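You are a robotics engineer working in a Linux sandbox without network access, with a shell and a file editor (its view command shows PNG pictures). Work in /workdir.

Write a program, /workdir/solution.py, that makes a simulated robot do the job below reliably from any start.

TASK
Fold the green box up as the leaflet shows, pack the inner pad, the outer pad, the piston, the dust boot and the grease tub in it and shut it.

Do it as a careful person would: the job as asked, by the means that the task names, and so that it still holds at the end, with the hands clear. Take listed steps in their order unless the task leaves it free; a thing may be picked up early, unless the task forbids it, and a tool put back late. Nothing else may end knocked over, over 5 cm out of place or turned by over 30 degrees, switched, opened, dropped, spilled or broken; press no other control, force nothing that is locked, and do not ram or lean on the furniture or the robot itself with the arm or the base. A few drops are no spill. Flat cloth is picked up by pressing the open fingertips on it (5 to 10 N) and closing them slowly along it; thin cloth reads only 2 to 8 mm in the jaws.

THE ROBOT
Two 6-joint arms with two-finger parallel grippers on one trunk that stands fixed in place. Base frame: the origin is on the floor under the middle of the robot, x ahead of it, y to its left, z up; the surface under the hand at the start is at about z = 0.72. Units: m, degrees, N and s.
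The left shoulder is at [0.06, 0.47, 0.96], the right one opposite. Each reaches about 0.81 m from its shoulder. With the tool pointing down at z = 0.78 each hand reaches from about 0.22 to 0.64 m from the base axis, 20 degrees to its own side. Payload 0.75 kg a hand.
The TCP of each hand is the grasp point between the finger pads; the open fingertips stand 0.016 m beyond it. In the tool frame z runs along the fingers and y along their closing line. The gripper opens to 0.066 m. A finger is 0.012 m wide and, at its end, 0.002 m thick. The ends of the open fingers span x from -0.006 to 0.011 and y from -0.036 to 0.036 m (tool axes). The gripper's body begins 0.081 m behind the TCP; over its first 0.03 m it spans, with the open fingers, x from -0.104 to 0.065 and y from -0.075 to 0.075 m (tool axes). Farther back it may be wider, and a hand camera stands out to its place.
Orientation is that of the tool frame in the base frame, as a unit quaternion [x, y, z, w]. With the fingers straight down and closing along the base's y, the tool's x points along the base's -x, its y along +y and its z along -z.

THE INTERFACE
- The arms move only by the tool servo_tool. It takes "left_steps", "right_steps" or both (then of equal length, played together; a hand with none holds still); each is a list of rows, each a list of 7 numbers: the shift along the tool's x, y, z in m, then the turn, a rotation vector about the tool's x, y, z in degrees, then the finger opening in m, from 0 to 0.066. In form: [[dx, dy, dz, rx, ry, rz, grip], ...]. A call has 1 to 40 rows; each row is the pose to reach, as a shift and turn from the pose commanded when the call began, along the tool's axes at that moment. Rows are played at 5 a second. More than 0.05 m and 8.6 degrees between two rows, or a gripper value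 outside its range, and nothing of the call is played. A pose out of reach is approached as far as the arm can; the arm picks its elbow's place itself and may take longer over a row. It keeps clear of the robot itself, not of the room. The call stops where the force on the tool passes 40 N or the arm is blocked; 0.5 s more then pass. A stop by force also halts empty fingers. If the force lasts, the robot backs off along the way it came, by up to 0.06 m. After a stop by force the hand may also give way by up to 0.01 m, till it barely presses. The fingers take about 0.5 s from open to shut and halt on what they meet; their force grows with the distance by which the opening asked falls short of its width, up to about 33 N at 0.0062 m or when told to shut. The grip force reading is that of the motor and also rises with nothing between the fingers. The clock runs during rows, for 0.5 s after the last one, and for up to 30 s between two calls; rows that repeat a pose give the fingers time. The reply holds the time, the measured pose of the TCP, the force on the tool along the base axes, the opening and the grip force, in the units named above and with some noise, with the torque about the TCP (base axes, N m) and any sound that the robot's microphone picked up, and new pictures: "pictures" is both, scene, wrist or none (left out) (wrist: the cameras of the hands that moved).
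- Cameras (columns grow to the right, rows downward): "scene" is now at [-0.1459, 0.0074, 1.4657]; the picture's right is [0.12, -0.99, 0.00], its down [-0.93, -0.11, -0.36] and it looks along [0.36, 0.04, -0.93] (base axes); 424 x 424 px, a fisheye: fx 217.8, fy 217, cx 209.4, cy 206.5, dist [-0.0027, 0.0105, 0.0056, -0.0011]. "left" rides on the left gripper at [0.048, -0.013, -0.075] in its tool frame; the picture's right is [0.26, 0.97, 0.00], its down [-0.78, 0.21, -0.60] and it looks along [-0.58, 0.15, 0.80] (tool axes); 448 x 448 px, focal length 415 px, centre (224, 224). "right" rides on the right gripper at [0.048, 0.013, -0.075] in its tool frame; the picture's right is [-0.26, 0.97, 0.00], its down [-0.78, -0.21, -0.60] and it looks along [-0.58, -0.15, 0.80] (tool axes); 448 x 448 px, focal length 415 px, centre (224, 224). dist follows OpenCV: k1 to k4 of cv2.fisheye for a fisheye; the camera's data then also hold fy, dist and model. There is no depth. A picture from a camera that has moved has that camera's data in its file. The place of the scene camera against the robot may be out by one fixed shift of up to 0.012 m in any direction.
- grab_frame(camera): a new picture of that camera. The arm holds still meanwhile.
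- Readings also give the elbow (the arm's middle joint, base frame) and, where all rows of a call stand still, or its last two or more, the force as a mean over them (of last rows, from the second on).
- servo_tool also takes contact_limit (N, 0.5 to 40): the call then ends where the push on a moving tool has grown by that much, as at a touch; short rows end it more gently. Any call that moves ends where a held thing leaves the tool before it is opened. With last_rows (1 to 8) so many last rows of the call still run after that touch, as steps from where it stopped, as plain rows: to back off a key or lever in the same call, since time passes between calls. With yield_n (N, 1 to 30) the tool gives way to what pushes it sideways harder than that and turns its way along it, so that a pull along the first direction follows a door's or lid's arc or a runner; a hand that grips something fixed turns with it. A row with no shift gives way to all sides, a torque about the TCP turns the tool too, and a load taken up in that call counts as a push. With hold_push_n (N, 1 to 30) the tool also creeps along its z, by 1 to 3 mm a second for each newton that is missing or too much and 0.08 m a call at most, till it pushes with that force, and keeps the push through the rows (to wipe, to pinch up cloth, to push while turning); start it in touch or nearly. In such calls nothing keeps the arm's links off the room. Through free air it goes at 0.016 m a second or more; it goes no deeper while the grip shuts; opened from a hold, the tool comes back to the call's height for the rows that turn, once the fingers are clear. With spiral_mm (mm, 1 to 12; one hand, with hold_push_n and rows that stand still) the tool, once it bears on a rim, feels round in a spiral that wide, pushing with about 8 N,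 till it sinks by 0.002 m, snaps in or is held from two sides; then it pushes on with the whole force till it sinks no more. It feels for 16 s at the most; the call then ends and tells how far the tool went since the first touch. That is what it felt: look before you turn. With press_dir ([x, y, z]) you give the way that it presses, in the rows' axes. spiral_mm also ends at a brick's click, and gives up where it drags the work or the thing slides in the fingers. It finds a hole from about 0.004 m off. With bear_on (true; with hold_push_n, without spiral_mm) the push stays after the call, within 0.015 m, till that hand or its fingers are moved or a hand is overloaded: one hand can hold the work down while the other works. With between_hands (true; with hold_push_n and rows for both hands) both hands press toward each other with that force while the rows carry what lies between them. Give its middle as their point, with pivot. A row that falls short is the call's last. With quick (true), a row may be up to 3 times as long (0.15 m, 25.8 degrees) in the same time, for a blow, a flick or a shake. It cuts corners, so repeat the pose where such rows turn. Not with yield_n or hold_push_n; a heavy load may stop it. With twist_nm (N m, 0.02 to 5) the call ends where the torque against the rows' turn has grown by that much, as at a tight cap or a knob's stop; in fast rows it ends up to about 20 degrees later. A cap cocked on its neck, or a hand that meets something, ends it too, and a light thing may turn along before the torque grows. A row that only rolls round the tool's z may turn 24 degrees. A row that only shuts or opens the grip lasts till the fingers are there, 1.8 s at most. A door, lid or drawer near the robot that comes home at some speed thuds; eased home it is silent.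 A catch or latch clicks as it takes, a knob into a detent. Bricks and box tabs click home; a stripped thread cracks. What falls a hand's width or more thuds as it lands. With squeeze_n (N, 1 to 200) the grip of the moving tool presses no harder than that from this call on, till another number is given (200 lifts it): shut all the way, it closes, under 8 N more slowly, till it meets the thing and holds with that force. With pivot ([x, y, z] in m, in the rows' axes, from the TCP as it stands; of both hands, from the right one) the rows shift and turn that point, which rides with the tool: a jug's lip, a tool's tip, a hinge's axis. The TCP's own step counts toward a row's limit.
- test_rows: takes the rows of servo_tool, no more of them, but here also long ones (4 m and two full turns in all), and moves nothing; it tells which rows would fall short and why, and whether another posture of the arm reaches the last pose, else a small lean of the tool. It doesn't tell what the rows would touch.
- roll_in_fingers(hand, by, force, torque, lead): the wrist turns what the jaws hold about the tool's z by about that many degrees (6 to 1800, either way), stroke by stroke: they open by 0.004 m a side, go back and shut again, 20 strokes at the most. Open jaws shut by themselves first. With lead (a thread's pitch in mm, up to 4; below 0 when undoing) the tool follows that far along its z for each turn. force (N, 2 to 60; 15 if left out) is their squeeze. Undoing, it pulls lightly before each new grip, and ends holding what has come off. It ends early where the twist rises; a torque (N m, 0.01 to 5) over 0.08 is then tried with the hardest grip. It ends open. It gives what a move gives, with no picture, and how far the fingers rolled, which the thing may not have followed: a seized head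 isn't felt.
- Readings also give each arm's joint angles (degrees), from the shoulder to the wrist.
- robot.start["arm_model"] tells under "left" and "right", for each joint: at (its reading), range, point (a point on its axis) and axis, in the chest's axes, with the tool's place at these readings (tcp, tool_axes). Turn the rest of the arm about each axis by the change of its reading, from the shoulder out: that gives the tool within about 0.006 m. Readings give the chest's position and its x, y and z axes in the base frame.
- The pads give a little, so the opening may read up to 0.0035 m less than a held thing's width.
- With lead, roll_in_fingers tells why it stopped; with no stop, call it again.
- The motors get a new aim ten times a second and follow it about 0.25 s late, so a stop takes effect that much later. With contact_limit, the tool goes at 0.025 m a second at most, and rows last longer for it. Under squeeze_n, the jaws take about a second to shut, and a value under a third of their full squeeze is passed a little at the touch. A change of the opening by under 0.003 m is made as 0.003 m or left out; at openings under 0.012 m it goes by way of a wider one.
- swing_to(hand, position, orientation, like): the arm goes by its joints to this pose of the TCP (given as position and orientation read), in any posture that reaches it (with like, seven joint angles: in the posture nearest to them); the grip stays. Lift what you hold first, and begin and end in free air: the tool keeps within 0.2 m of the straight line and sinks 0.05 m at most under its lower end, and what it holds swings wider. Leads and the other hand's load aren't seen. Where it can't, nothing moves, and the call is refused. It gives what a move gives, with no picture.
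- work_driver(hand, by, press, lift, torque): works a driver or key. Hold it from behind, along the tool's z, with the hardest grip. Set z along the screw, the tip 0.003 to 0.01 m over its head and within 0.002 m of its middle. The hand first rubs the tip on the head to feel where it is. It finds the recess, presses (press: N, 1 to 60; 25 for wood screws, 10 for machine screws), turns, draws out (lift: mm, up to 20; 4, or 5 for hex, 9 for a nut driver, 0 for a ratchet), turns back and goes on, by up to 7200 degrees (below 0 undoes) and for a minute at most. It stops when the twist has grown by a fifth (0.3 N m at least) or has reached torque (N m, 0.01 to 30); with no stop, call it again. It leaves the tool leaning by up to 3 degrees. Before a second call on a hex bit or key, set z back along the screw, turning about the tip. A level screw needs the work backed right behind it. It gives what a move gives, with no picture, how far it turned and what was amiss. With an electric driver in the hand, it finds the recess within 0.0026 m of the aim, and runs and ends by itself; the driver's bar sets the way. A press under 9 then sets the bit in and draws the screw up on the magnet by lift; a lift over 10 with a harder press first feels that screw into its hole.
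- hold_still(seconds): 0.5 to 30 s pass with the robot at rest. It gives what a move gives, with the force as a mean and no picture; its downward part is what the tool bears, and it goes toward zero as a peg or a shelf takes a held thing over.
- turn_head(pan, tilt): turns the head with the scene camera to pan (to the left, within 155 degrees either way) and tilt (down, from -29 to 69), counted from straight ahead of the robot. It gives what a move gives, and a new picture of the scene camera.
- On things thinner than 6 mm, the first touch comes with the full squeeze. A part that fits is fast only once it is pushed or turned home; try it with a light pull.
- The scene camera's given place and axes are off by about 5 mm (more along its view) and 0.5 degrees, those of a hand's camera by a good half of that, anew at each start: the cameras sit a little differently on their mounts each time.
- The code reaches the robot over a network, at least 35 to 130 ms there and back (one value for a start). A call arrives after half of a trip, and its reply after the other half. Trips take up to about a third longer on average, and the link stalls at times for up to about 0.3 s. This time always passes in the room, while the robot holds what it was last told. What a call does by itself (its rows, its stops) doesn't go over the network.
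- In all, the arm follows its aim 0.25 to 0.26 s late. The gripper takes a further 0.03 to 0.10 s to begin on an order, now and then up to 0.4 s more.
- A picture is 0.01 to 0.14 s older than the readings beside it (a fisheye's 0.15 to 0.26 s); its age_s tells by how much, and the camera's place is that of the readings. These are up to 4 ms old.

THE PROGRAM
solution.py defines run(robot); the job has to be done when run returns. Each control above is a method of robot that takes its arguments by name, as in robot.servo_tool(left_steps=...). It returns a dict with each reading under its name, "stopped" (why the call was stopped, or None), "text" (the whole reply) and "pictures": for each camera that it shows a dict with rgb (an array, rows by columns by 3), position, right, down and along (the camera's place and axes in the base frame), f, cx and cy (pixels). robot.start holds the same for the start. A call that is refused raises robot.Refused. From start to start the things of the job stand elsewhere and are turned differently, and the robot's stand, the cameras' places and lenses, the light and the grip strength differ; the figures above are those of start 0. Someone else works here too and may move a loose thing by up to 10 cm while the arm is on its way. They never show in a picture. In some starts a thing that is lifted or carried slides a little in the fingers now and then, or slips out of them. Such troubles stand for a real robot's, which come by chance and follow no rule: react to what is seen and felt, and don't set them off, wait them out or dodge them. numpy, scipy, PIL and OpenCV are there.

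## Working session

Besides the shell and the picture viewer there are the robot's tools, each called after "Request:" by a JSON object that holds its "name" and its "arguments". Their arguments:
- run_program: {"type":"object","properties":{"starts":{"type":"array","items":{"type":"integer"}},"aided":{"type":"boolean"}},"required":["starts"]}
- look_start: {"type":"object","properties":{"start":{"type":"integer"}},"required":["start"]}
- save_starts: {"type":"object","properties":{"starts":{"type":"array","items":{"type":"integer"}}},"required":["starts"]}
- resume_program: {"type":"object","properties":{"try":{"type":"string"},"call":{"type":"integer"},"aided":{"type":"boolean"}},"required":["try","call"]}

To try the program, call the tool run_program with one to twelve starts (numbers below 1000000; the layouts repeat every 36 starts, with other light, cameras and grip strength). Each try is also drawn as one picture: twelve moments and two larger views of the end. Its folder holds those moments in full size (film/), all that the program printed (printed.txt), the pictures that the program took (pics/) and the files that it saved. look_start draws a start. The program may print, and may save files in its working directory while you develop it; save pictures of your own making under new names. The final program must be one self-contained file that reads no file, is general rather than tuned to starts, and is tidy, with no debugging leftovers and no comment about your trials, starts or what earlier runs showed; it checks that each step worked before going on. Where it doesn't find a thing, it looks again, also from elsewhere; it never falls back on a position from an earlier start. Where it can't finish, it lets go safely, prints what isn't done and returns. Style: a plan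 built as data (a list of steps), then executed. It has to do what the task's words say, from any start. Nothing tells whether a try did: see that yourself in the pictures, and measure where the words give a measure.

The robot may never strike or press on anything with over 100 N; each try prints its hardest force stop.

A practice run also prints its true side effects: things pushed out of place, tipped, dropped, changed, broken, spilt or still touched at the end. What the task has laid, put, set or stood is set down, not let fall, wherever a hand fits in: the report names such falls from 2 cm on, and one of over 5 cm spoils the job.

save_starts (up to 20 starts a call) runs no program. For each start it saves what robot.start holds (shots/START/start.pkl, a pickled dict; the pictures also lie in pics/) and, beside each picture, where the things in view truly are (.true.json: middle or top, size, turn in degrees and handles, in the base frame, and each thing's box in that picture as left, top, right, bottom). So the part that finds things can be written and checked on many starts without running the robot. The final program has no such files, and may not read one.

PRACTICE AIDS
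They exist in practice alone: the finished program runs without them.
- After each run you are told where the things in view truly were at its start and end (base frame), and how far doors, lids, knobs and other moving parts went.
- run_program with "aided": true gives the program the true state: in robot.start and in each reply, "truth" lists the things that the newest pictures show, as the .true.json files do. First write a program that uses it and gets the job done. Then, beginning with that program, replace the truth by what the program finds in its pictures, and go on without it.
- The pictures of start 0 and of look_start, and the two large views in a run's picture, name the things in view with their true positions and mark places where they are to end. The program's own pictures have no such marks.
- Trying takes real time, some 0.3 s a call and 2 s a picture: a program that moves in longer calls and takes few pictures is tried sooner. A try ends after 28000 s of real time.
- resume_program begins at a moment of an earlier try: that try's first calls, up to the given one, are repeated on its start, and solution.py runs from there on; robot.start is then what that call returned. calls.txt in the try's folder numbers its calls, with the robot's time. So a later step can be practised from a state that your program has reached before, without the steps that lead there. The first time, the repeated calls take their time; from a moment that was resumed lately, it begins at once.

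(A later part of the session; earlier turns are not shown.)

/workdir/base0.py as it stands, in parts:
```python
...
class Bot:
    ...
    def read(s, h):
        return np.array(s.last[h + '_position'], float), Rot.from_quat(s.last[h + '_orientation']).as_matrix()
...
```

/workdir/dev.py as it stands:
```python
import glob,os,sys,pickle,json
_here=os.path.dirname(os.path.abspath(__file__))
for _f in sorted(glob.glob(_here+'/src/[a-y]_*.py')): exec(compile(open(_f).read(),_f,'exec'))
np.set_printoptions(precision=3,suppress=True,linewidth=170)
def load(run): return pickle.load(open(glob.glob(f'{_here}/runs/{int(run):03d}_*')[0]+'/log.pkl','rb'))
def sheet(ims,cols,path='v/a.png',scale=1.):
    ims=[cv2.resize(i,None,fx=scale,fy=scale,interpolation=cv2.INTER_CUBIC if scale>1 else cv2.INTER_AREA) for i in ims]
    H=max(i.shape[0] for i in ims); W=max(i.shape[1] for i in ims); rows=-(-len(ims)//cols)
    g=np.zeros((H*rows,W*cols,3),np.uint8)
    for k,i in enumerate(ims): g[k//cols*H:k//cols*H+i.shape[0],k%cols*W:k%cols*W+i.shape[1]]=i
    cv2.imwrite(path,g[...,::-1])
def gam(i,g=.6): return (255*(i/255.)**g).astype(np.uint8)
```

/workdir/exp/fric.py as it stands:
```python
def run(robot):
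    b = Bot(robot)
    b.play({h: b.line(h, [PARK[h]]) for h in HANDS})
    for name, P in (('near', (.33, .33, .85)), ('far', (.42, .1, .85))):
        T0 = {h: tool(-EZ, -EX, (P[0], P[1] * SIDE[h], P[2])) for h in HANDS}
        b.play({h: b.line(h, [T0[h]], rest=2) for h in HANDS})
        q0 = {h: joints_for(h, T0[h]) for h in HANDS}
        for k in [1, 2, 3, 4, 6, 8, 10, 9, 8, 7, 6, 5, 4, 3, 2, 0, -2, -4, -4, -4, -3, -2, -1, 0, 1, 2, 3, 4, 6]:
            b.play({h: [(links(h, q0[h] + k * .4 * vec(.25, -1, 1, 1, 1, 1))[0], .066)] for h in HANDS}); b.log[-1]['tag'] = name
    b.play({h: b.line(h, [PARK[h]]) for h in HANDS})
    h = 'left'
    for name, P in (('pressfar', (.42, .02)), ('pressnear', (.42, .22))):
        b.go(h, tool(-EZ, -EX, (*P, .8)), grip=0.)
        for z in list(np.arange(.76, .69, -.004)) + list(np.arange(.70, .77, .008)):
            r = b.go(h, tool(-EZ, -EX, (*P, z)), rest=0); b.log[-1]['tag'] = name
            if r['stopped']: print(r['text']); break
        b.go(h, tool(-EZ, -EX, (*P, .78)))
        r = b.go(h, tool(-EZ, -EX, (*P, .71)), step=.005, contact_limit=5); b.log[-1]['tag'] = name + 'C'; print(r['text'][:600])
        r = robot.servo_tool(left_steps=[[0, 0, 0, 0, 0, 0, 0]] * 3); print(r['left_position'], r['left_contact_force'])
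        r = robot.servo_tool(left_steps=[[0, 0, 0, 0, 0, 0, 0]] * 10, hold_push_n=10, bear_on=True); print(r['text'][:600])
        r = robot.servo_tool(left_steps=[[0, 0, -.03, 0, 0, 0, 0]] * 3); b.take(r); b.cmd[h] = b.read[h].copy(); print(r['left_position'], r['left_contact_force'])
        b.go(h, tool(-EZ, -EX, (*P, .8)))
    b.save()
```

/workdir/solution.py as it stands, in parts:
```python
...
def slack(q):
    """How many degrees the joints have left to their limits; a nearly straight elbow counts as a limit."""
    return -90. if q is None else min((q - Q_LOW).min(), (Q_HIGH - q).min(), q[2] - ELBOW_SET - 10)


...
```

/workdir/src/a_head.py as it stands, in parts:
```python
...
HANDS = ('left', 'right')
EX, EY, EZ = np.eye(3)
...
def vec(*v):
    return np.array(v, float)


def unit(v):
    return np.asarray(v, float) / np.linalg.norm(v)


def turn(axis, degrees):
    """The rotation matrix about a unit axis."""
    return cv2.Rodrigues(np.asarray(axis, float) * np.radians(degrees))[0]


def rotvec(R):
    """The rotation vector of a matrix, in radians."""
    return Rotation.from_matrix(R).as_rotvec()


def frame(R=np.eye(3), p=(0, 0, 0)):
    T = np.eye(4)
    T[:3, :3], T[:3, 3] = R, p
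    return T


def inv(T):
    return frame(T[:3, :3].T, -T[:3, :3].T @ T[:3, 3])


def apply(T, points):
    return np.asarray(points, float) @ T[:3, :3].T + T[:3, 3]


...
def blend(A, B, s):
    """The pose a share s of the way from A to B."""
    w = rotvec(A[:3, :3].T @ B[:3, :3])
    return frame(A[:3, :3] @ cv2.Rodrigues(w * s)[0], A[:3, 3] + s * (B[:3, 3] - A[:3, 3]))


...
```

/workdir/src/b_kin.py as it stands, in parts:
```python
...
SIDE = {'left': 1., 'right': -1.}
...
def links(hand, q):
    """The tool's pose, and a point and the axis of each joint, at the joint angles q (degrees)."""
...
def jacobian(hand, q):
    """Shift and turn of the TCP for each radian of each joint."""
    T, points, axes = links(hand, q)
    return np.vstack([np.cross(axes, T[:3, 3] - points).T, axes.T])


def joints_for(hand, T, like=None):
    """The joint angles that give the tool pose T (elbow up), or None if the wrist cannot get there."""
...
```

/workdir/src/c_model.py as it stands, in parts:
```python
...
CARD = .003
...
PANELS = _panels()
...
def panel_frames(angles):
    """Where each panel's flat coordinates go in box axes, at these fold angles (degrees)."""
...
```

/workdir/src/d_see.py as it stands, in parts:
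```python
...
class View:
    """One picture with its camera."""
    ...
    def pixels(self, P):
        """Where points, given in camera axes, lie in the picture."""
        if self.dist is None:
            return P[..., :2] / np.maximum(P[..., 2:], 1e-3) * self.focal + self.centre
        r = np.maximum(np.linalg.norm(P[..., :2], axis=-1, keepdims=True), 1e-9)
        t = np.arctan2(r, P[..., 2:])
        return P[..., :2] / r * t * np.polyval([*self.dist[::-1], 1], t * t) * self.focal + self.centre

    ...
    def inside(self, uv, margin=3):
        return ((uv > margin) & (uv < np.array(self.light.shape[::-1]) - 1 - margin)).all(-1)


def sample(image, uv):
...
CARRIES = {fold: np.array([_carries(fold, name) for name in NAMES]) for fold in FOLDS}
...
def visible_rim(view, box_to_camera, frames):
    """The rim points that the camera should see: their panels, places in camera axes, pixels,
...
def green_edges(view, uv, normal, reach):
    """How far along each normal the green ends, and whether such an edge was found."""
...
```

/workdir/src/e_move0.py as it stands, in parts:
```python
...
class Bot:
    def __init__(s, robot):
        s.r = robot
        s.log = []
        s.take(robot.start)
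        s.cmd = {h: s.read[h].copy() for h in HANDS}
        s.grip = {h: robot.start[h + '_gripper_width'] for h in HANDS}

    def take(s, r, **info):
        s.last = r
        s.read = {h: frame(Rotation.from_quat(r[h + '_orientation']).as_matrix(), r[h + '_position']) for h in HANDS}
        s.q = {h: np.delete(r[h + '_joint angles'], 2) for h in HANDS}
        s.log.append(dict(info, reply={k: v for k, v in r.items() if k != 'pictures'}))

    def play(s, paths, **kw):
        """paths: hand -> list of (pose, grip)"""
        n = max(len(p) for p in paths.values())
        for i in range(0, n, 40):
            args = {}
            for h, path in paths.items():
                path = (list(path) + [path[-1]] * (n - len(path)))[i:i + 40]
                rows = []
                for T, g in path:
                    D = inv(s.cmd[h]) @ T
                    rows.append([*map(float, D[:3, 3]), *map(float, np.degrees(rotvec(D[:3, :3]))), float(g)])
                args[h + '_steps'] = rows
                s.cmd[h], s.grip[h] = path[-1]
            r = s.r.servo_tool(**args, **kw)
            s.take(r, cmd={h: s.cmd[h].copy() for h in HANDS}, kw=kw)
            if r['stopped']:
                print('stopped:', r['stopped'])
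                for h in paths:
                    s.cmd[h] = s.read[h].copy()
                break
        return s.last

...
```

```bash
cd /workdir; mv src/e_move0.py exp/e_move0.old; cat > src/e_fit.py <<'E'
# ---------------------------------------------------------------- the fingers in their own camera

CAMERA = {'left': frame(Rotation.from_rotvec([-31.17, -23.97, 72.38], degrees=True).as_matrix(), (.048, -.013, -.0745)),
          'right': frame(Rotation.from_rotvec([-25.65, -33.36, 100.75], degrees=True).as_matrix(), (.048, .013, -.0745))}
TIP = vec(.003, 0, .016)
WIDE = .066


def nudge(x):
    """The small motion with shift x[:3] and rotation vector x[3:]."""
    return frame(cv2.Rodrigues(np.asarray(x[3:6], float))[0], x[:3])


def finger_corners(side, width):
    return np.array([(x, side * (width / 2 + y), z) for z, xs, ys in ((.016, (-.002, .0076), (0, .003)), (-.045, (-.025, .029), (.005, .029)))
                     for x in xs for y in ys])


def finger_mask(view, mount, width, margin=4):
    mask = np.zeros(view.light.shape, np.uint8)
    for side in (-1, 1):
        uv = view.pixels(apply(inv(mount), finger_corners(side, width)))
        cv2.fillConvexPoly(mask, cv2.convexHull(np.round(uv).astype(np.int32)), 1)
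    return cv2.dilate(mask, np.ones((2 * margin + 1,) * 2)).astype(np.float32)


def find_mount(hand, views):
    """Where the camera sits on the hand, from the outline of the open fingers in its pictures."""
    rows = []
    for s in (-1, 1):
        a, b, c = vec(-1.9, s * 33, 16), vec(7.6, s * 33, 16), vec(7.6, s * 36.4, 16)
        for start, way, spread in ((a, vec(-.364, s * .102, -1), np.linspace(1.5, 30, 20)), (a, b - a, np.linspace(.2, .8, 8)),
                                   (c, vec(.204, s * .425, -1), np.linspace(1.5, 14, 12))):
            rows += [(start + way * t, way, vec(2.5, s * 37, -5)) for t in spread]
    points, ways, middles = (np.array(column) / 1000 for column in zip(*rows))
    light = np.percentile([v.light for v in views], 75, axis=0).astype(np.float32)
    spread, x = vec(.0025, .0025, .0025, .003, .003, .003), np.zeros(6)

    def seen(P, x):
        return views[0].pixels(apply(inv(CAMERA[hand] @ nudge(x)), P))

    for reach in (35, 25, 12, 6, 3, 3):
        uv = seen(points, x)
        normal = (seen(points + .01 * ways, x) - uv)[:, ::-1] * (1, -1)
        normal *= (np.sign((normal * (uv - seen(middles, x))).sum(1)) / np.linalg.norm(normal, axis=1))[:, None]
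        steps = np.arange(-reach - 2, reach + 2.1, .25)
        profile = sample(light, uv[:, None] + normal[:, None] * steps[:, None])
        dark, bright = profile[:, :-16], profile[:, 16:]
        score = (profile[:, 10:-6] - profile[:, 6:-10]) / (dark + 15) * (dark < 55) * (bright > 1.5 * dark + 8)
        slope = (profile[:, 10:-6] - profile[:, 6:-10]) * (score > .5 * score.max(1, keepdims=True))
        offset, found = steps[8:-8][slope.argmax(1)], score.max(1) > .15
        J = np.array([((seen(points, x + 1e-5 * e) - uv) * normal).sum(1) / 1e-5 for e in np.eye(6)]).T
        x = x + robust_step(J[found], offset[found], max(.5, reach / 5), np.diag(spread ** -2), -x)[0]
    return CAMERA[hand] @ nudge(x)


def robust_step(J, error, scale, prior, pull):
    """A least squares step that discounts outliers; the prior pulls toward the step pull. Also gives the weighted normal matrix."""
    step = np.zeros(J.shape[1])
    for k in (3, 2, 1, 1, 1):
        weight = 1 / (1 + ((error - J @ step) / (k * scale)) ** 2) / (3 * scale ** 2)
        H = J.T @ (J * weight[:, None])
        step = np.linalg.solve(H + prior, J.T @ (weight * error) + prior @ pull)
    return step, H


# ---------------------------------------------------------------- fitting the box to pictures

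class Fit:
    """The box's pose and fold angles, and a small correction of each camera, fitted to the edges in pictures."""

    def __init__(self, views, pose, angles=(), loose=(), box_spread=(.004, 2.), camera_spread=(.0012, .25), reaches=(12, 8, 5, 3, 3)):
        self.views, self.pose, self.angles, self.loose = views, pose.copy(), dict(angles), dict(loose)
        self.cameras = [v.pose.copy() for v in views]
        shift, yaw = box_spread
        spread = [shift, shift, .0004, .002, .002, np.radians(yaw)] + [np.radians(s) for s in self.loose.values()]
        spread += ([camera_spread[0]] * 3 + [np.radians(camera_spread[1])] * 3) * len(views)
        prior, total = np.diag(np.array(spread) ** -2.), np.zeros(len(spread))
        first = 6 + len(self.loose)
        for reach in reaches:
            J, error = self.measure(reach, len(spread))
            step, self.information = robust_step(J, error, max(.5, reach / 4), prior, -total)
            total += step
            self.pose = self.pose @ nudge(step[:6])
            for name, change in zip(self.loose, step[6:first]):
                self.angles[name] = self.angles.get(name, 0.) + np.degrees(change)
            self.cameras = [C @ nudge(step[first + 6 * k:]) for k, C in enumerate(self.cameras)]
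        self.close = np.abs(error - J @ step) < 1.2
        self.count, self.share = int(self.close.sum()), self.close.sum() / max(self.expected, 1)
        self.doubt = dict(zip(self.loose, np.degrees(np.sqrt(np.diag(np.linalg.inv(self.information + prior))[6:first]))))

    def measure(self, reach, size):
        frames = panel_frames(self.angles)
        rows, errors, self.expected = [], [], 0
        for k, (view, camera) in enumerate(zip(self.views, self.cameras)):
            T = inv(camera) @ self.pose
            panel, P, uv, normal, beyond = visible_rim(view, T, frames)
            use = (beyond < 0) & (sample(view.hidden, uv) < .5)
            self.expected += use.sum()
            offset, found = green_edges(view, uv[use], normal[use], reach if view.dist is None else max(2, reach / 3))
            panel, P, uv, normal = (a[use][found] for a in (panel, P, uv, normal))
            G = np.stack([((view.pixels(P + 1e-5 * e) - uv) * normal).sum(1) / 1e-5 for e in np.eye(3)], 1)
            Pb, Gb = apply(inv(T), P), G @ T[:3, :3]
            J = np.zeros((len(P), size))
            J[:, :6] = np.hstack([Gb, np.cross(Pb, Gb)])
            for j, name in enumerate(self.loose):
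                parent, point, axis, _ = PANELS[name]
                J[:, 6 + j] = np.cross(Pb - apply(frames[parent], point), Gb) @ (frames[parent][:3, :3] @ axis) * CARRIES[name][panel]
            column = 6 + len(self.loose) + 6 * k
            J[:, column:column + 6] = -np.hstack([G, np.cross(P, G)])
            rows.append(J)
            errors.append(offset[found])
        return np.vstack(rows), np.concatenate(errors)


def find_blank(view, table, guess=None, reach=None):
    """The flat blank's pose as one picture has it, by a search over places and turns, and how well it matches."""
    cell = .004
    middle = vec(.4, .15) if guess is None else guess[:2, 3]
    half = int(((reach or .35) + .33) / cell)
    x, y = np.meshgrid(*[middle[k] + cell * np.arange(-half, half + 1) for k in (0, 1)])
    P = apply(inv(view.pose), np.stack([x, y, np.full(x.shape, table + CARD)], -1))
    uv = view.pixels(P)
    known = view.inside(uv) & (P[..., 2] > .02) & (sample(view.hidden, uv) < .5)
    red, blue = sample(view.rgb[..., 0], uv), sample(view.rgb[..., 2], uv)
    green = sample(view.share, uv) > .18
    evidence = (known * (green - 1. * (~green & (red > 1.25 * blue + 5)))).astype(np.float32)
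    size = int(.33 / cell)
    yaw0 = 0. if guess is None else yaw_of(guess)
    best = (-np.inf, None)
    for yaw in yaw0 + (np.arange(-180, 180, 3.) if guess is None else np.arange(-9, 9.1, 1.5)):
        shape = np.zeros((2 * size + 1,) * 2, np.uint8)
        for _, _, _, outline in PANELS.values():
            cv2.fillPoly(shape, [np.round((outline @ turn(EZ, yaw)[:2, :2].T / cell + size) * 16).astype(np.int32)], 1, shift=4)
        match = cv2.matchTemplate(evidence, shape.astype(np.float32), cv2.TM_CCORR) / shape.sum()
        row, column = np.unravel_index(match.argmax(), match.shape)
        if match[row, column] > best[0]:
            best = (match[row, column], frame(turn(EZ, yaw), (x[0, column + size], y[row + size, 0], table)))
    return best[1], best[0]


def yaw_of(T):
    return np.degrees(np.arctan2(T[1, 0], T[0, 0]))


E
cat > src/f_rig.py <<'E'
# ---------------------------------------------------------------- the robot

TABLE = .72
STIFFNESS = vec(200, 280, 380, 40, 100, 20)
FRICTION = vec(.1, 1.05, .3, .2, .35, .2)


class Trouble(Exception):
    """A step did not work."""


class Arm:
    """What is known of one arm: its readings, its last command, and how both differ from the truth."""

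    def __init__(self, hand):
        self.hand = hand
        self.errors = np.zeros(15)
        self.mount = CAMERA[hand]
        self.lead = np.array([-FRICTION, FRICTION])
        self.way = np.zeros(6)
        self.q = self.goal = self.command = self.read = self.grip = self.width = None

    def true_pose(self, q, errors=None):
        e = self.errors if errors is None else errors
        return frame(p=e[6:9]) @ links(self.hand, q + np.degrees(e[:6]))[0] @ nudge(e[9:])

    def joints(self, T, like=None):
        """The joint readings at which the tool truly has the pose T."""
        e = self.errors
        q = joints_for(self.hand, frame(p=-e[6:9]) @ T @ inv(nudge(e[9:])), like)
        return None if q is None else q - np.degrees(e[:6])

    @property
    def pose(self):
        return self.true_pose(self.q)

    @property
    def aim(self):
        return self.true_pose(self.goal)

    def push(self, q, force):
        """How far the joints must be told to go on for the fingertips to push with this force."""
        J = jacobian(self.hand, q)
        lever = links(self.hand, q)[0][:3, :3] @ TIP
        return np.degrees(J.T @ np.r_[force, np.cross(lever, force)] / STIFFNESS)

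    def ahead(self):
        """The lead that the joints need against their friction, the way that they go now."""
        return self.lead.mean(0) + self.way * (self.lead[1] - self.lead[0]) / 2


class Rig:
    """Moves the tools along true paths, and takes pictures."""

    def __init__(self, robot):
        self.robot = robot
        self.arm = {h: Arm(h) for h in HANDS}
        self.scene_error = np.eye(4)
        self.log = []
        self.take(robot.start)
        for arm in self.arm.values():
            arm.command, arm.goal, arm.grip = arm.read, arm.q, arm.width

    def take(self, reply):
        self.reply = reply
        for h, arm in self.arm.items():
            q = np.delete(reply[h + '_joint angles'], 2)
            arm.read = frame(Rotation.from_quat(reply[h + '_orientation']).as_matrix(), reply[h + '_position'])
            J = jacobian(h, q)[:3]
            miss = arm.read[:3, 3] - links(h, q)[0][:3, 3]
            arm.q = q + np.degrees(J.T @ np.linalg.solve(J @ J.T + .05 * np.eye(3), miss))
            arm.width, arm.force = reply[h + '_gripper_width'], np.array(reply[h + '_contact_force'])
        self.log.append(dict(reply={k: v for k, v in reply.items() if k != 'pictures'}, arms={h: dict(q=a.q, goal=a.goal, way=a.way.copy(), command=a.command, pose=a.pose) for h, a in self.arm.items()}))  # DEV

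    def swing(self, hand, T):
        arm = self.arm[hand]
        q = joints_for(hand, T)
        self.take(self.robot.swing_to(hand=hand, position=T[:3, 3].tolist(), orientation=Rotation.from_matrix(T[:3, :3]).as_quat().tolist(),
                                      like=np.insert(q, 2, 0).tolist()))
        arm.way, arm.command, arm.goal = np.zeros(6), T, q

    def send(self, tracks, **options):
        """Plays commanded poses with openings, a list for each hand."""
        length = max(map(len, tracks.values()))
        tracks = {h: track + track[-1:] * (length - len(track)) for h, track in tracks.items()}
        done = 0
        while done < length:
            count = min(40, length - done)
            for h, track in tracks.items():
                for k in range(1, count):
                    if np.linalg.norm(rotvec(self.arm[h].command[:3, :3].T @ track[done + k][0][:3, :3])) > np.radians(100):
                        count = min(count, k)
            steps = {}
            for h, track in tracks.items():
                moves = [(inv(self.arm[h].command) @ T, grip) for T, grip in track[done:done + count]]
                steps[h + '_steps'] = [[*D[:3, 3].tolist(), *np.degrees(rotvec(D[:3, :3])).tolist(), float(grip)] for D, grip in moves]
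                self.arm[h].command, self.arm[h].grip = track[done + count - 1]
            self.take(self.robot.servo_tool(**steps, **options))
            done += count
            if self.reply['stopped']:
                print('stopped:', self.reply['stopped'])
                for h in tracks:
                    arm = self.arm[h]
                    arm.command, arm.goal, arm.way = arm.read, arm.q, np.zeros(6)
                return False
        return True

    def track(self, hand, joints, grip=None, force=None):
        """The commands that take the joints through these readings."""
        arm = self.arm[hand]
        grips = np.broadcast_to(arm.grip if grip is None else grip, len(joints))
        forces = np.broadcast_to(np.zeros(3) if force is None else force, (len(joints), 3))
        rows, last, held = [], arm.command, arm.goal.copy()
        for q, grip, force in zip(joints, grips, forces):
            moved = np.abs(q - held) > .12
            arm.way, held = np.where(moved, np.sign(q - held), arm.way), np.where(moved, q, held)
            T = links(hand, q + arm.ahead() + arm.push(q, force))[0]
            D = inv(last) @ T
            n = int(max(np.linalg.norm(D[:3, 3]) / .049, np.degrees(np.linalg.norm(rotvec(D[:3, :3]))) / 8.5)) + 1
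            rows += [(blend(last, T, k / n), grip) for k in range(1, n + 1)]
            last = T
        arm.goal = joints[-1]
        return rows

    def line(self, hand, poses, step=.025):
        """Joint readings along straight lines through these true poses."""
        arm = self.arm[hand]
        A, joints = arm.aim, [arm.goal]
        for B in poses:
            n = int(max(np.linalg.norm(B[:3, 3] - A[:3, 3]) / step, np.degrees(np.linalg.norm(rotvec(A[:3, :3].T @ B[:3, :3]))) / min(6.5, step * 500))) + 1
            for k in range(1, n + 1):
                joints.append(arm.joints(blend(A, B, k / n), joints[-1]))
                if joints[-1] is None:
                    raise Trouble(f'the {hand} hand cannot reach {B[:3, 3].round(3)}')
            A = B
        return joints[1:]

    def sweep(self, hand, q):
        """Joint readings along a straight line in the joints."""
        start = self.arm[hand].goal
        poses = [links(hand, start + (q - start) * s)[0] for s in np.linspace(0, 1, 13)]
        cost = max(max(np.linalg.norm(B[:3, 3] - A[:3, 3]) / .04, np.degrees(np.linalg.norm(rotvec(A[:3, :3].T @ B[:3, :3]))) / 7.5)
                   for A, B in zip(poses, poses[1:]))
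        n = int(12 * cost) + 1
        return [start + (q - start) * k / n for k in range(1, n + 1)]

    def move(self, hand, poses, step=.025, grip=None, force=None, **options):
        poses = poses if isinstance(poses, list) else [poses]
        return self.send({hand: self.track(hand, self.line(hand, poses, step), grip, force)}, **options)

    def settle(self, hand, within=.0012, tries=3):
        """In free air: brings the joints to their goal, and learns their friction on the way."""
        arm = self.arm[hand]
        for _ in range(tries):
            miss = arm.goal - arm.q
            if np.linalg.norm(apply(arm.aim, TIP) - apply(arm.pose, TIP)) < within:
                break
            for j in np.flatnonzero(np.abs(miss) > .1):
                if arm.way[j]:
                    arm.lead[int(arm.way[j] > 0), j] += .5 * miss[j]
                arm.way[j] = np.sign(miss[j])
            self.send({hand: self.track(hand, [arm.goal])})

    def look(self, camera):
        """A new picture, with the camera where it truly is."""
        reply = self.robot.grab_frame(camera=camera)
        view = View(reply['pictures'][camera])
        if camera == 'scene':
            view.pose = view.pose @ self.scene_error
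        else:
            arm = self.arm[camera]
            view.hand, view.q = camera, arm.q
            view.pose = arm.pose @ arm.mount
            view.hidden = finger_mask(view, arm.mount, arm.width)
        self.log.append(dict(snap=camera, pic=reply['pictures'][camera], truth=reply.get('truth'), pose=view.pose, hidden=np.packbits(view.hidden > 0), q=getattr(view, 'q', None)))  # DEV
        return view


def tool_pose(tip, z, y, finger=0, width=0.):
    """The tool's pose with a fingertip (the one at +y or -y; 0 for the middle) at tip, its z as given and its y as near to y as may be."""
    z = unit(z)
    y = unit(np.asarray(y, float) - z * np.dot(y, z))
    R = np.array([np.cross(y, z), y, z]).T
    return frame(R, tip - R @ (TIP + EY * finger * width / 2))


PARK = {h: tool_pose((.33, .47 * SIDE[h], 1.03), -EZ, EY) for h in HANDS}


def calibrate(rig, views, scene, pose):
    """Finds the errors of both arms' readings, and of the scene camera's place, from pictures of the flat blank. Gives the blank's pose."""
    for h, arm in rig.arm.items():
        arm.mount = find_mount(h, [v for v in views if v.hand == h])
    spread = np.r_[np.tile(np.r_[np.radians([.8, 1, 1, 2.5, 2, 2.5]), [.004] * 3, [.004] * 3, [.006] * 3], 2), .02, .02, .05]

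    def unpack(x):
        return {'left': x[:15], 'right': x[15:30]}, frame(turn(EZ, yaw_of(pose) + np.degrees(x[32])), pose[:3, 3] + (x[30], x[31], 0))

    x, seen = np.zeros(33), []
    for rough in (True, False):
        errors, box = unpack(x)
        seen = []
        for view in views:
            arm = rig.arm[view.hand]
            view.pose, view.hidden = arm.true_pose(view.q, errors[view.hand]) @ arm.mount, finger_mask(view, arm.mount, WIDE)
            guess = find_blank(view, TABLE, box, .07)[0] if rough else box
            fit = Fit([view], guess, box_spread=(1e-5, .01), camera_spread=(.02, 4.), reaches=(24, 16, 12, 8, 5, 3, 3) if rough else (8, 5, 3, 3))
            if fit.count > 60 and fit.share > .6:
                spread_of_view = np.linalg.inv(fit.information[6:, 6:] + np.eye(6)) + np.diag([.0005 ** 2] * 3 + [.0015 ** 2] * 3)
                seen.append((view, inv(fit.cameras[0]) @ fit.pose, np.linalg.cholesky(np.linalg.inv(spread_of_view)).T))

        def misses(x):
            errors, box = unpack(x)
            out = [x / spread]
            for view, box_in_camera, weight in seen:
                arm = rig.arm[view.hand]
                D = box_in_camera @ inv(box) @ arm.true_pose(view.q, errors[view.hand]) @ arm.mount
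                out.append(weight @ np.r_[D[:3, 3], cv2.Rodrigues(D[:3, :3])[0][:, 0]])
            return np.concatenate(out)

        for scale in (100, 10, 3, 3):
            r = misses(x)
            J = np.array([(misses(x + 1e-6 * e) - r) / 1e-6 for e in np.eye(33)]).T
            w = np.r_[np.ones(33), np.repeat(1 / (1 + (r[33:].reshape(-1, 6) ** 2).mean(1) / scale ** 2), 6)]
            x = x - np.linalg.solve(J.T @ (J * w[:, None]), J.T @ (w * r))
    errors, box = unpack(x)
    for h, arm in rig.arm.items():
        arm.errors = errors[h]
    print('calibration', [v.hand[0] for v, _, _ in seen], np.sqrt((r[33:].reshape(-1, 6) ** 2).mean(1)).round(1))  # DEV
    scene.pose = scene.pose @ inv(rig.scene_error)
    given = scene.pose
    scene.pose = box @ inv(pose) @ given
    fit = Fit([scene], box, box_spread=(1e-5, .01), camera_spread=(.01, .7))
    rig.scene_error = inv(given) @ fit.cameras[0]
    scene.pose = fit.cameras[0]
    return box, {h: sum(v.hand == h for v, _, _ in seen) for h in HANDS}


E
sed -i 's/^def load(run).*/def load(run): return pickle.load(open(glob.glob(f"{_here}\/runs\/{int(run):03d}_*")[0]+"\/log.pkl","rb"))/' dev.py
cat >> dev.py <<'E'
def draw(view,C,B,angles={},scale=1):
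    im=cv2.resize(gam(np.clip(view.rgb,0,255),.75),None,fx=scale,fy=scale,interpolation=cv2.INTER_CUBIC)
    panel,P,uv,n,beyond=visible_rim(view,inv(C)@B,panel_frames(angles))
    for (u,v),b in zip((uv+.5)*scale-.5,beyond): cv2.circle(im,(int(round(u)),int(round(v))),1 if scale>1.9 else 0,(255,0,255) if b<0 else (255,255,0),-1)
    return im
def view_of(e):
    v=View(e['pic'],e['pose']); v.hidden=np.unpackbits(e['hidden'])[:v.light.size].reshape(v.light.shape).astype(np.float32); v.hand=e['snap']; v.q=e['q']; return v
E
python3 - <<'E'
from dev import *
import time
# offline check of the blank search on all starts and of the calibration with few views
for s in range(0,36,3):
    d=pickle.load(open(f'shots/{s}/start.pkl','rb')); v=View(d['pictures']['scene']); t=time.time()
    B,m=find_blank(v,TABLE); f=Fit([v],B,box_spread=(.02,5),camera_spread=(1e-4,.01))
    T=[t for f_ in glob.glob(f'shots/{s}/pics/*true.json') for t in json.load(open(f_))['things'] if t['name']=='green box'][0]
    print(s,round(m,2),((f.pose[:2,3]-T['centre'][:2])*1000).round(),round(yaw_of(f.pose)-T['yaw'],1),f.count,round(f.share,2),round(time.time()-t,1))
L=load(4); cal=[e for e in L if e.get('tag')=='cal']
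class R: start=cal[0]['last']
d=pickle.load(open('shots/34/start.pkl','rb'))
for n in (3,4,6,26):
    rig=Rig(R); V=[]
    for e in cal:
        rig.take(e['last']); v=View(e['pic']); v.hand=e['snap']; v.q=rig.arm[v.hand].q; V.append(v)
    sc=View(d['pictures']['scene']); B,m=find_blank(sc,TABLE); t=time.time()
    box,k=calibrate(rig,V[:n]+V[26:26+n],sc,B); print(box[:3,3],yaw_of(box),time.time()-t)
    for h in HANDS:
        arm=rig.arm[h]; E=[]
        for v in V:
            if v.hand!=h: continue
            v.pose=arm.true_pose(v.q)@arm.mount; v.hidden=finger_mask(v,arm.mount,WIDE); f=Fit([v],box,box_spread=(1e-5,.01),camera_spread=(.003,.6))
            E.append(apply(f.cameras[0]@inv(arm.mount),TIP)-apply(arm.true_pose(v.q),TIP))
        print('  ',h,np.sqrt(np.mean(np.square(E),0))*1000,np.degrees(arm.errors[:6]).round(1),(arm.errors[6:12]*1000).round(1),((arm.mount-CAMERA[h])[:3,3]*1000).round(1))
E
```

```text
0 0.97 [ 4. 10.] 0.3 371 0.91 0.2
3 0.99 [11.  4.] -1.0 365 0.9 0.2
6 1.0 [ 9. -2.] -0.2 347 0.86 0.2
9 0.99 [10. -1.] 1.1 339 0.83 0.2
12 0.99 [13.  6.] 0.3 378 0.94 0.2
15 0.98 [12. 14.] 0.8 345 0.86 0.2
18 0.93 [1. 5.] -0.5 305 0.75 0.2
21 0.61 [14. -8.] -0.2 212 0.53 0.2
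24 0.95 [21.  8.] -0.8 253 0.63 0.2
27 1.0 [ 3. -3.] 0.2 371 0.92 0.2
30 0.99 [9. 8.] -0.0 300 0.74 0.2
33 0.99 [3. 5.] -0.2 374 0.94 0.2
calibration ['l', 'l', 'l', 'r', 'r', 'r'] [0.5 0.4 0.5 0.8 0.6 0.3]
[0.417 0.021 0.72 ] -4.16141022127148 0.48877429962158203
   left [0.868 1.061 0.502] [ 0.6  0.4 -0.2 -2.1  0.2  1.5] [-1.2 -1.3  0.4 -1.2  0.8 -1.6] [ 0.3 -0.2 -3.9]
   right [0.607 0.778 0.363] [-0.1 -0.   0.2 -0.2  1.1 -1.5] [ 1.5  1.6 -0.9 -0.7  0.8  0.9] [ 4.5  4.2 -6.3]
calibration ['l', 'l', 'l', 'l', 'r', 'r', 'r', 'r'] [0.4 0.4 0.7 0.4 0.7 0.6 0.5 0.4]
[0.417 0.022 0.72 ] -4.030376268864601 0.6292934417724609
   left [0.826 1.037 0.498] [ 0.6  0.3 -0.  -2.2  0.2  1.6] [-1.2 -1.1  0.3 -0.9  0.7 -1.8] [ 0.3 -0.2 -3.9]
   right [0.544 0.516 0.283] [-0.1 -0.1  0.2 -0.1  1.1 -1.7] [ 1.5  1.4 -1.4 -1.4  0.1  1. ] [ 4.5  4.2 -6.3]
calibration ['l', 'l', 'l', 'l', 'l', 'l', 'r', 'r', 'r', 'r', 'r', 'r'] [0.5 0.4 0.7 0.4 0.4 0.3 0.7 0.7 0.5 0.5 0.4 0.4]
[0.417 0.022 0.72 ] -4.027643772455941 0.9151012897491455
   left [0.625 0.809 0.442] [ 0.6  0.4 -0.2 -2.2  0.2  1.6] [-1.2 -0.9  1.2 -0.8  0.4 -1. ] [ 0.3 -0.2 -3.9]
   right [0.494 0.511 0.304] [-0.1 -0.1  0.  -0.2  1.2 -1.7] [ 1.5  1.2 -1.1 -1.7 -0.2  1.7] [ 4.5  4.2 -6.3]
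calibration ['l', 'l', 'l', 'l', 'l', 'l', 'l', 'l', 'l', 'l', 'l', 'l', 'l', 'l', 'l', 'l', 'l', 'l', 'l', 'l', 'l', 'l', 'l', 'l', 'l', 'l', 'r', 'r', 'r', 'r', 'r', 'r', 'r', 'r', 'r', 'r', 'r', 'r', 'r', 'r', 'r', 'r', 'r', 'r', 'r', 'r', 'r', 'r', 'r', 'r', 'r', 'r'] [0.8 0.5 1.  0.4 0.4 0.5 0.5 0.8 0.9 0.7 0.4 0.8 1.5 0.5 0.6 0.4 0.6 0.8 0.3 0.4 0.4 0.9 1.  0.5 0.7 0.5 1.  0.4 0.7 0.8 0.5 0.7 0.7 0.6 0.6 0.4 0.6 0.6 0.5 0.4 0.5 0.7
 0.5 0.6 0.7 0.5 0.4 0.9 0.3 0.5 0.4 0.3]
[0.417 0.021 0.72 ] -4.059475848166653 3.947085380554199
   left [0.407 0.478 0.437] [ 0.7  0.5 -0.3 -2.2  0.2  1.7] [-1.3 -0.9  2.7 -0.4  0.1  0.4] [ 0.3 -0.2 -3.9]
   right [0.388 0.392 0.322] [-0.1  0.1  0.  -0.2  1.2 -1.6] [ 1.6  1.2 -0.6 -0.7 -0.1  0.5] [ 4.5  4.2 -6.3]
```

```bash
cd /workdir
cat > exp/devkit.py <<'E'
import pickle, base64, zlib
class Counted:
    def __init__(s, robot, n=0): s.r, s.n, s.start, s.Refused = robot, n, robot.start, robot.Refused
    def __getattr__(s, k):
        f = getattr(s.r, k)
        def g(*a, **kw):
            s.n += 1
            return f(*a, **kw)
        return g
def ckpt(rig, state, name):
    pickle.dump(dict(n=rig.robot.n, arms={h: vars(a) for h, a in rig.arm.items()}, scene_error=rig.scene_error, state=state), open(f'ck_{name}.pkl', 'wb'))
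    print('CKPT', name, 'call', rig.robot.n)
def restore(robot):
    d = pickle.loads(zlib.decompress(base64.b64decode(RESUME)))
    rig = Rig(Counted(robot, d['n']))
    for h, a in rig.arm.items(): vars(a).update(d['arms'][h])
    rig.scene_error = d['scene_error']
    return rig, d['state']
SHORT = {'left side': 'sideL', 'right side': 'sideR', 'front wall': 'front', 'wall top': 'top', 'inner wall': 'inner', 'back wall': 'back', 'lid': 'lid', 'lid flap': 'flap',
         'left front ear': 'fearL', 'right front ear': 'fearR', 'left back ear': 'bearL', 'right back ear': 'bearR', 'left lid wing': 'wingL', 'right lid wing': 'wingR'}
def truth_of(truth):
    A, B = {}, None
    for t in truth or []:
        if 'now' in t and t['name'][10:] in SHORT: A[SHORT[t['name'][10:]]] = t['now']
        if t['name'] == 'green box': B = t
    return A, B
def say(rig, tag, hand=None, box=None):
    A, B = truth_of(rig.reply.get('truth'))
    s = f'{tag:10s}'
    if hand:
        a = rig.arm[hand]; tip = apply(inv(box) @ a.pose, TIP) * 1000; aim = apply(inv(box) @ a.aim, TIP) * 1000
        s += ' tip %.0f %.0f %.1f miss %.1f %.1f %.1f' % (*tip, *(tip - aim)) + ' F %.0f %.0f %.0f' % tuple(box[:3, :3].T @ a.force) + ' w %.1f' % (a.width * 1000)
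    s += ' | ' + ' '.join(f'{k} {v:.0f}' for k, v in A.items() if abs(v) > .7)
    if B: s += ' | %.0f %.0f %.0f y%.0f t%.0f' % (*np.array(B['centre']) * 1000, B['yaw'], B['tilt'])
    for k in rig.reply:
        if 'sound' in k or 'hear' in k: s += f' {k}={rig.reply[k]}'
    print(s)
def save(rig): pickle.dump(rig.log, open('log.pkl', 'wb'))
def aim_camera(rig, h, eye, target, roll):
    best = None
    for a in range(0, 360, 6):
        z = unit(np.asarray(target) - eye); y = turn(z, a) @ unit(np.cross(z, (.3, .5, .81)))
        T = frame(np.array([np.cross(y, z), y, z]).T, eye) @ inv(CAMERA[h]); q = rig.arm[h].joints(T)
        if slack(q) < 3 or q[4] < 12: continue
        c = abs(q[5] - roll) + .5 * abs(q[3])
        if best is None or c < best[0]: best = (c, q)
    return best and best[1]
def go(rig, h, q, grip=None):
    if q.shape == (4, 4): q = rig.arm[h].joints(q)
    return rig.send({h: rig.track(h, rig.sweep(h, q), grip)})
def startup(robot):
    rig = Rig(Counted(robot))
    for h in HANDS: rig.swing(h, PARK[h])
    rig.take(rig.robot.turn_head(pan=10, tilt=58)); scene = View(rig.reply['pictures']['scene'])
    B, m = find_blank(scene, TABLE); B = Fit([scene], B, box_spread=(.02, 5), camera_spread=(1e-4, .01)).pose
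    views = []
    for h, spec in (('left', (((-.06, .16, .27), (0, .1), -70), ((0, .1, .3), (0, 0), 0), ((-.05, .12, .28), (0, .05), 80))),
                    ('right', (((-.02, -.2, .26), (0, -.03), -60), ((-.14, -.2, .22), (0, -.03), 0), ((-.1, -.16, .27), (0, 0), 70)))):
        for eye, tgt, roll in spec:
            q = aim_camera(rig, h, apply(B, eye), apply(B, (*tgt, 0)), roll)
            if q is None: print('no view', h, eye); continue
            go(rig, h, q); rig.send({h: rig.track(h, [q])}); views.append(rig.look(h))
        go(rig, h, PARK[h])
    box, n = calibrate(rig, views, scene, B)
    return rig, box
E
cat > build.sh <<'E'
#!/bin/bash
# build.sh exp/X.py [RUN CKPTNAME]
cd /workdir; cat src/[a-y]_*.py exp/devkit.py > solution.py
if [ -n "$2" ]; then python3 - $2 $3 >> solution.py <<'P'
import sys,glob,zlib,base64,pickle
f=glob.glob(f'/workdir/runs/{int(sys.argv[1]):03d}_*')[0]; b=open(f'{f}/ck_{sys.argv[2]}.pkl','rb').read()
print('RESUME =',repr(base64.b64encode(zlib.compress(b)).decode())); print('try',f.split('/')[-1],'call',pickle.loads(b)['n'],file=sys.stderr)
P
else echo 'RESUME = None' >> solution.py; fi
cat $1 >> solution.py; python3 -m py_compile solution.py
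E
cat > exp/side1.py <<'E'
def run(robot):
    rig, B = startup(robot)
    ckpt(rig, B, 'cal'); print(B[:3, 3], yaw_of(B))
    try:
        L, R = 'left', 'right'
        rig.look('scene')
        hold = lambda z: B @ tool_pose((0, -.035, z), (.3, .6, -.75), (1, -.5, 0))
        if rig.arm[R].joints(hold(0))[5] > 100: print('flip?')
        go(rig, R, hold(.08), 0.); rig.move(R, hold(.015)); rig.settle(R); say(rig, 'hover', R, B)
        rig.move(R, hold(.003), .004); say(rig, 'touch', R, B)
        rig.send({R: rig.track(R, [rig.arm[R].goal] * 2, force=(0, 0, -10))}); say(rig, 'press', R, B)
        ckpt(rig, B, 'hold')
        lean = np.radians(20)
        P = lambda u, z: B @ tool_pose((-.1015 - u / 1000, .03, z / 1000), (np.sin(lean), -.15, -np.cos(lean)), (-1, 0, 0), 1, WIDE)
        print(rig.arm[L].joints(P(58, 0)).round())
        go(rig, L, P(58, 80), WIDE); rig.move(L, P(56, 10)); rig.settle(L); say(rig, 'hover', L, B); rig.look(L); rig.look('scene')
        rig.move(L, P(56, 0), .004, force=(0, 0, -2)); say(rig, 'touch', L, B)
        for u in (50, 47, 44): rig.move(L, P(u, 0), .003, force=(0, 0, -2)); say(rig, f'u{u}', L, B)
        for u, z in ((44, 3), (43, 7), (42, 14), (25, 16), (12, 22), (1.5, 28), (30, 30), (-8, 28), (30, 30), (-20, 26), (30, 30), (-30, 20), (30, 30)):
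            rig.move(L, P(u, z), .006); say(rig, f'{u},{z}', L, B)
        rig.take(rig.robot.hold_still(seconds=10)); say(rig, '10s', L, B)
        rig.look(L); rig.look('scene')
    finally:
        save(rig)
E
./build.sh exp/side1.py
```

```text
(no output)
```

Request:
{"name": "run_program", "arguments": {"starts": [34], "aided": true}}

```text
start 34: the program ran to its end; ended at 114 s after 65 calls; force stops 2, the hardest at 54 N; side effects: pad box left side is still touched; picture: runs/006_start34/film.png
truly, at the start (base frame, m): green box middle [0.419, 0.02, 0.721], turned -4.0 degrees; inner pad middle [0.285, -0.14, 0.728], turned -55.0 degrees; green box inside top [0.419, 0.022, 0.723], turned -4.0 degrees; outer pad middle [0.587, -0.21, 0.728], turned -152.0 degrees; piston middle [0.32, -0.273, 0.733], turned 165.0 degrees; dust boot middle [0.4, -0.21, 0.728], turned -4.0 degrees; grease tub middle [0.615, -0.116, 0.732], turned -122.0 degrees; green box back wall middle [0.426, 0.12, 0.721], turned to -0.0 degrees (shut 90.0, open 0.0); green box left side middle [0.293, 0.028, 0.721], turned to 0.0 degrees (shut 90.0, open 0.0); green box front wall middle [0.412, -0.081, 0.721], turned to -0.0 degrees (shut 90.0, open 0.0); green box right side middle [0.544, 0.011, 0.721], turned to 0.0 degrees (shut 90.0, open 0.0); green box left back ear middle [0.3, 0.128, 0.721], turned to 0.0 degrees (shut 90.0, open 0.0); green box right back ear middle [0.551, 0.111, 0.721], turned to 0.0 degrees (shut 90.0, open 0.0); green box wall top middle [0.41, -0.108, 0.721], turned to -0.0 degrees (shut 90.0, open 0.0); green box lid middle [0.432, 0.216, 0.721], turned to 0.0 degrees (shut 90.0, open 0.0); green box left front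 ear middle [0.286, -0.074, 0.721], turned to -0.0 degrees (shut 90.0, open 0.0)
truly, at the end (base frame, m): green box middle [0.472, 0.015, 0.721], turned 1.0 degrees; inner pad middle [0.284, -0.142, 0.728], turned -56.0 degrees; green box inside top [0.472, 0.017, 0.723], turned 1.0 degrees; outer pad middle [0.587, -0.21, 0.728], turned -152.0 degrees; piston middle [0.32, -0.273, 0.733], turned 165.0 degrees; dust boot middle [0.4, -0.21, 0.728], turned -4.0 degrees; grease tub middle [0.63, -0.122, 0.732], turned -126.0 degrees; green box left back ear middle [0.345, 0.113, 0.722], turned to 1.2 degrees (shut 90.0, open 0.0); green box left side middle [0.347, 0.013, 0.721], turned to -0.0 degrees (shut 90.0, open 0.0); green box front wall middle [0.474, -0.086, 0.722], turned to 0.1 degrees (shut 90.0, open 0.0); green box left front ear middle [0.349, -0.089, 0.722], turned to 0.8 degrees (shut 90.0, open 0.0); green box back wall middle [0.471, 0.116, 0.721], turned to 0.0 degrees (shut 90.0, open 0.0); green box inner wall middle [0.475, -0.14, 0.722], turned to 0.0 degrees (shut 90.0, open 0.0); green box left lid wing middle [0.354, 0.213, 0.722], turned to 0.1 degrees (shut 90.0, open 0.0); green box lid middle [0.469, 0.211, 0.722], turned to -0.0 degrees (shut 90.0, open 0.0); green box right side middle [0.598, 0.017, 0.722], turned to 0.0 degrees (shut 90.0, open 0.0)
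truly, parts that move: green box back wall turns from 90 (shut) to 0 (open) degrees: -0 at the start, -0 to -0 on the way, 0 at the end; green box left side turns from 90 (shut) to 0 (open) degrees: 0 at the start, 0 to 0 on the way, -0 at the end; green box front wall turns from 90 (shut) to 0 (open) degrees: -0 at the start, -0 to 0.1 on the way, 0.1 at the end; green box right side turns from 90 (shut) to 0 (open) degrees: 0 at the start, 0 to 0 on the way, 0 at the end; green box left back ear turns from 90 (shut) to 0 (open) degrees: 0 at the start, 0 to 1.4 on the way, 1.2 at the end; green box right back ear turns from 90 (shut) to 0 (open) degrees: 0 at the start, 0 to 0 on the way, 0 at the end; green box wall top turns from 90 (shut) to 0 (open) degrees: -0 at the start, -0 to -0 on the way, 0 at the end; green box lid turns from 90 (shut) to 0 (open) degrees: 0 at the start, 0 to 0 on the way, -0 at the end
'l', 'r', 'r', 'r'] [0.4 0.3 0.4 0.4 0.6 0.4]
CKPT cal call 26
[0.41655192 0.02092788 0.72041586] -4.237601198232109
hover      tip -2 -38 6.3 miss -1.7 -3.2 -8.7 F 2 1 -7 w 0.0 |  | 421 22 722 y-4 t0
touch      tip 0 -34 5.3 miss 0.1 1.4 2.3 F -6 -10 18 w 0.0 |  | 423 25 721 y-4 t0
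press      tip 1 -33 5.0 miss 0.5 2.1 2.0 F -5 -7 21 w 0.0 |  | 423 26 721 y-4 t0
CKPT hold call 35
[  66.   35.  109.  -34.   23. -177.]
hover      tip -125 38 19.9 miss 1.0 6.7 -1.2 F 0 1 4 w 65.9 |  | 423 26 721 y-4 t0
touch      tip -125 39 19.8 miss 1.0 6.8 8.8 F 0 -2 4 w 65.9 |  | 423 26 721 y-4 t0
u50        tip -126 37 17.4 miss -6.0 5.3 6.4 F 2 -4 4 w 65.9 |  | 423 26 721 y-4 t0
u47        tip -129 38 15.6 miss -11.1 6.5 4.6 F 2 -4 6 w 65.9 |  | 423 26 721 y-4 t0
u44        tip -130 39 13.9 miss -15.8 7.5 2.9 F 2 -3 5 w 65.9 |  | 423 26 721 y-4 t0
44,3       tip -133 42 12.5 miss -18.5 10.1 -1.6 F 5 -9 -1 w 64.6 |  | 423 26 721 y-4 t0
43,7       tip -135 42 12.4 miss -21.1 10.1 -5.6 F 5 -8 -2 w 65.3 |  | 423 26 721 y-4 t0
42,14      tip -135 42 12.4 miss -22.3 10.1 -12.6 F 5 -9 -3 w 65.3 |  | 423 26 721 y-4 t0
stopped: stopped in row 3 (left hand): the force on the tool passed its limit at 44 N (the readings are from after the stop); the commanded pose is now the measured one
25,16      tip -134 39 13.1 miss 0.0 0.0 0.0 F 0 0 2 w 65.9 |  | 423 26 721 y-4 t0
12,22      tip -116 39 15.7 miss -33.2 7.4 -17.3 F -4 9 7 w 65.9 |  | 425 27 721 y-4 t0
1.5,28     tip -116 39 15.8 miss -43.7 7.4 -23.2 F -4 8 7 w 65.9 |  | 425 27 721 y-4 t0
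30,30      tip -115 39 15.8 miss -15.0 7.2 -25.2 F -4 8 6 w 65.9 |  | 425 27 721 y-4 t0
stopped: stopped in row 10 (left hand): the force on the tool passed its limit at 54 N (the readings are from after the stop); the commanded pose is now the measured one
-8,28      tip -106 19 18.0 miss 0.0 0.0 0.0 F -3 5 -2 w 62.1 | bearL 1 fearL 1 | 431 8 721 y2 t0
30,30      tip -95 30 41.0 miss 5.8 -2.1 -0.0 F 7 -12 -7 w 65.9 | bearL 1 fearL 1 | 431 9 722 y2 t0
-20,26     tip -88 35 29.4 miss -37.4 3.2 -7.6 F -5 7 5 w 65.9 | bearL 1 fearL 1 | 431 9 722 y2 t0
30,30      tip -85 33 30.9 miss 15.0 1.5 -10.1 F 4 -5 2 w 65.9 | bearL 1 fearL 1 | 431 9 722 y2 t0
-30,20     tip -44 43 8.4 miss -3.2 10.9 -22.6 F -14 8 14 w 65.9 | bearL 1 fearL 1 | 470 8 721 y2 t0
30,30      tip -36 41 14.1 miss 64.3 9.2 -26.9 F 9 -14 2 w 65.9 | bearL 1 fearL 1 | 473 14 721 y1 t0
10s        tip -37 42 14.2 miss 63.7 10.2 -26.8 F 4 -8 3 w 65.6 | bearL 1 fearL 1 | 472 15 721 y1 t0
```

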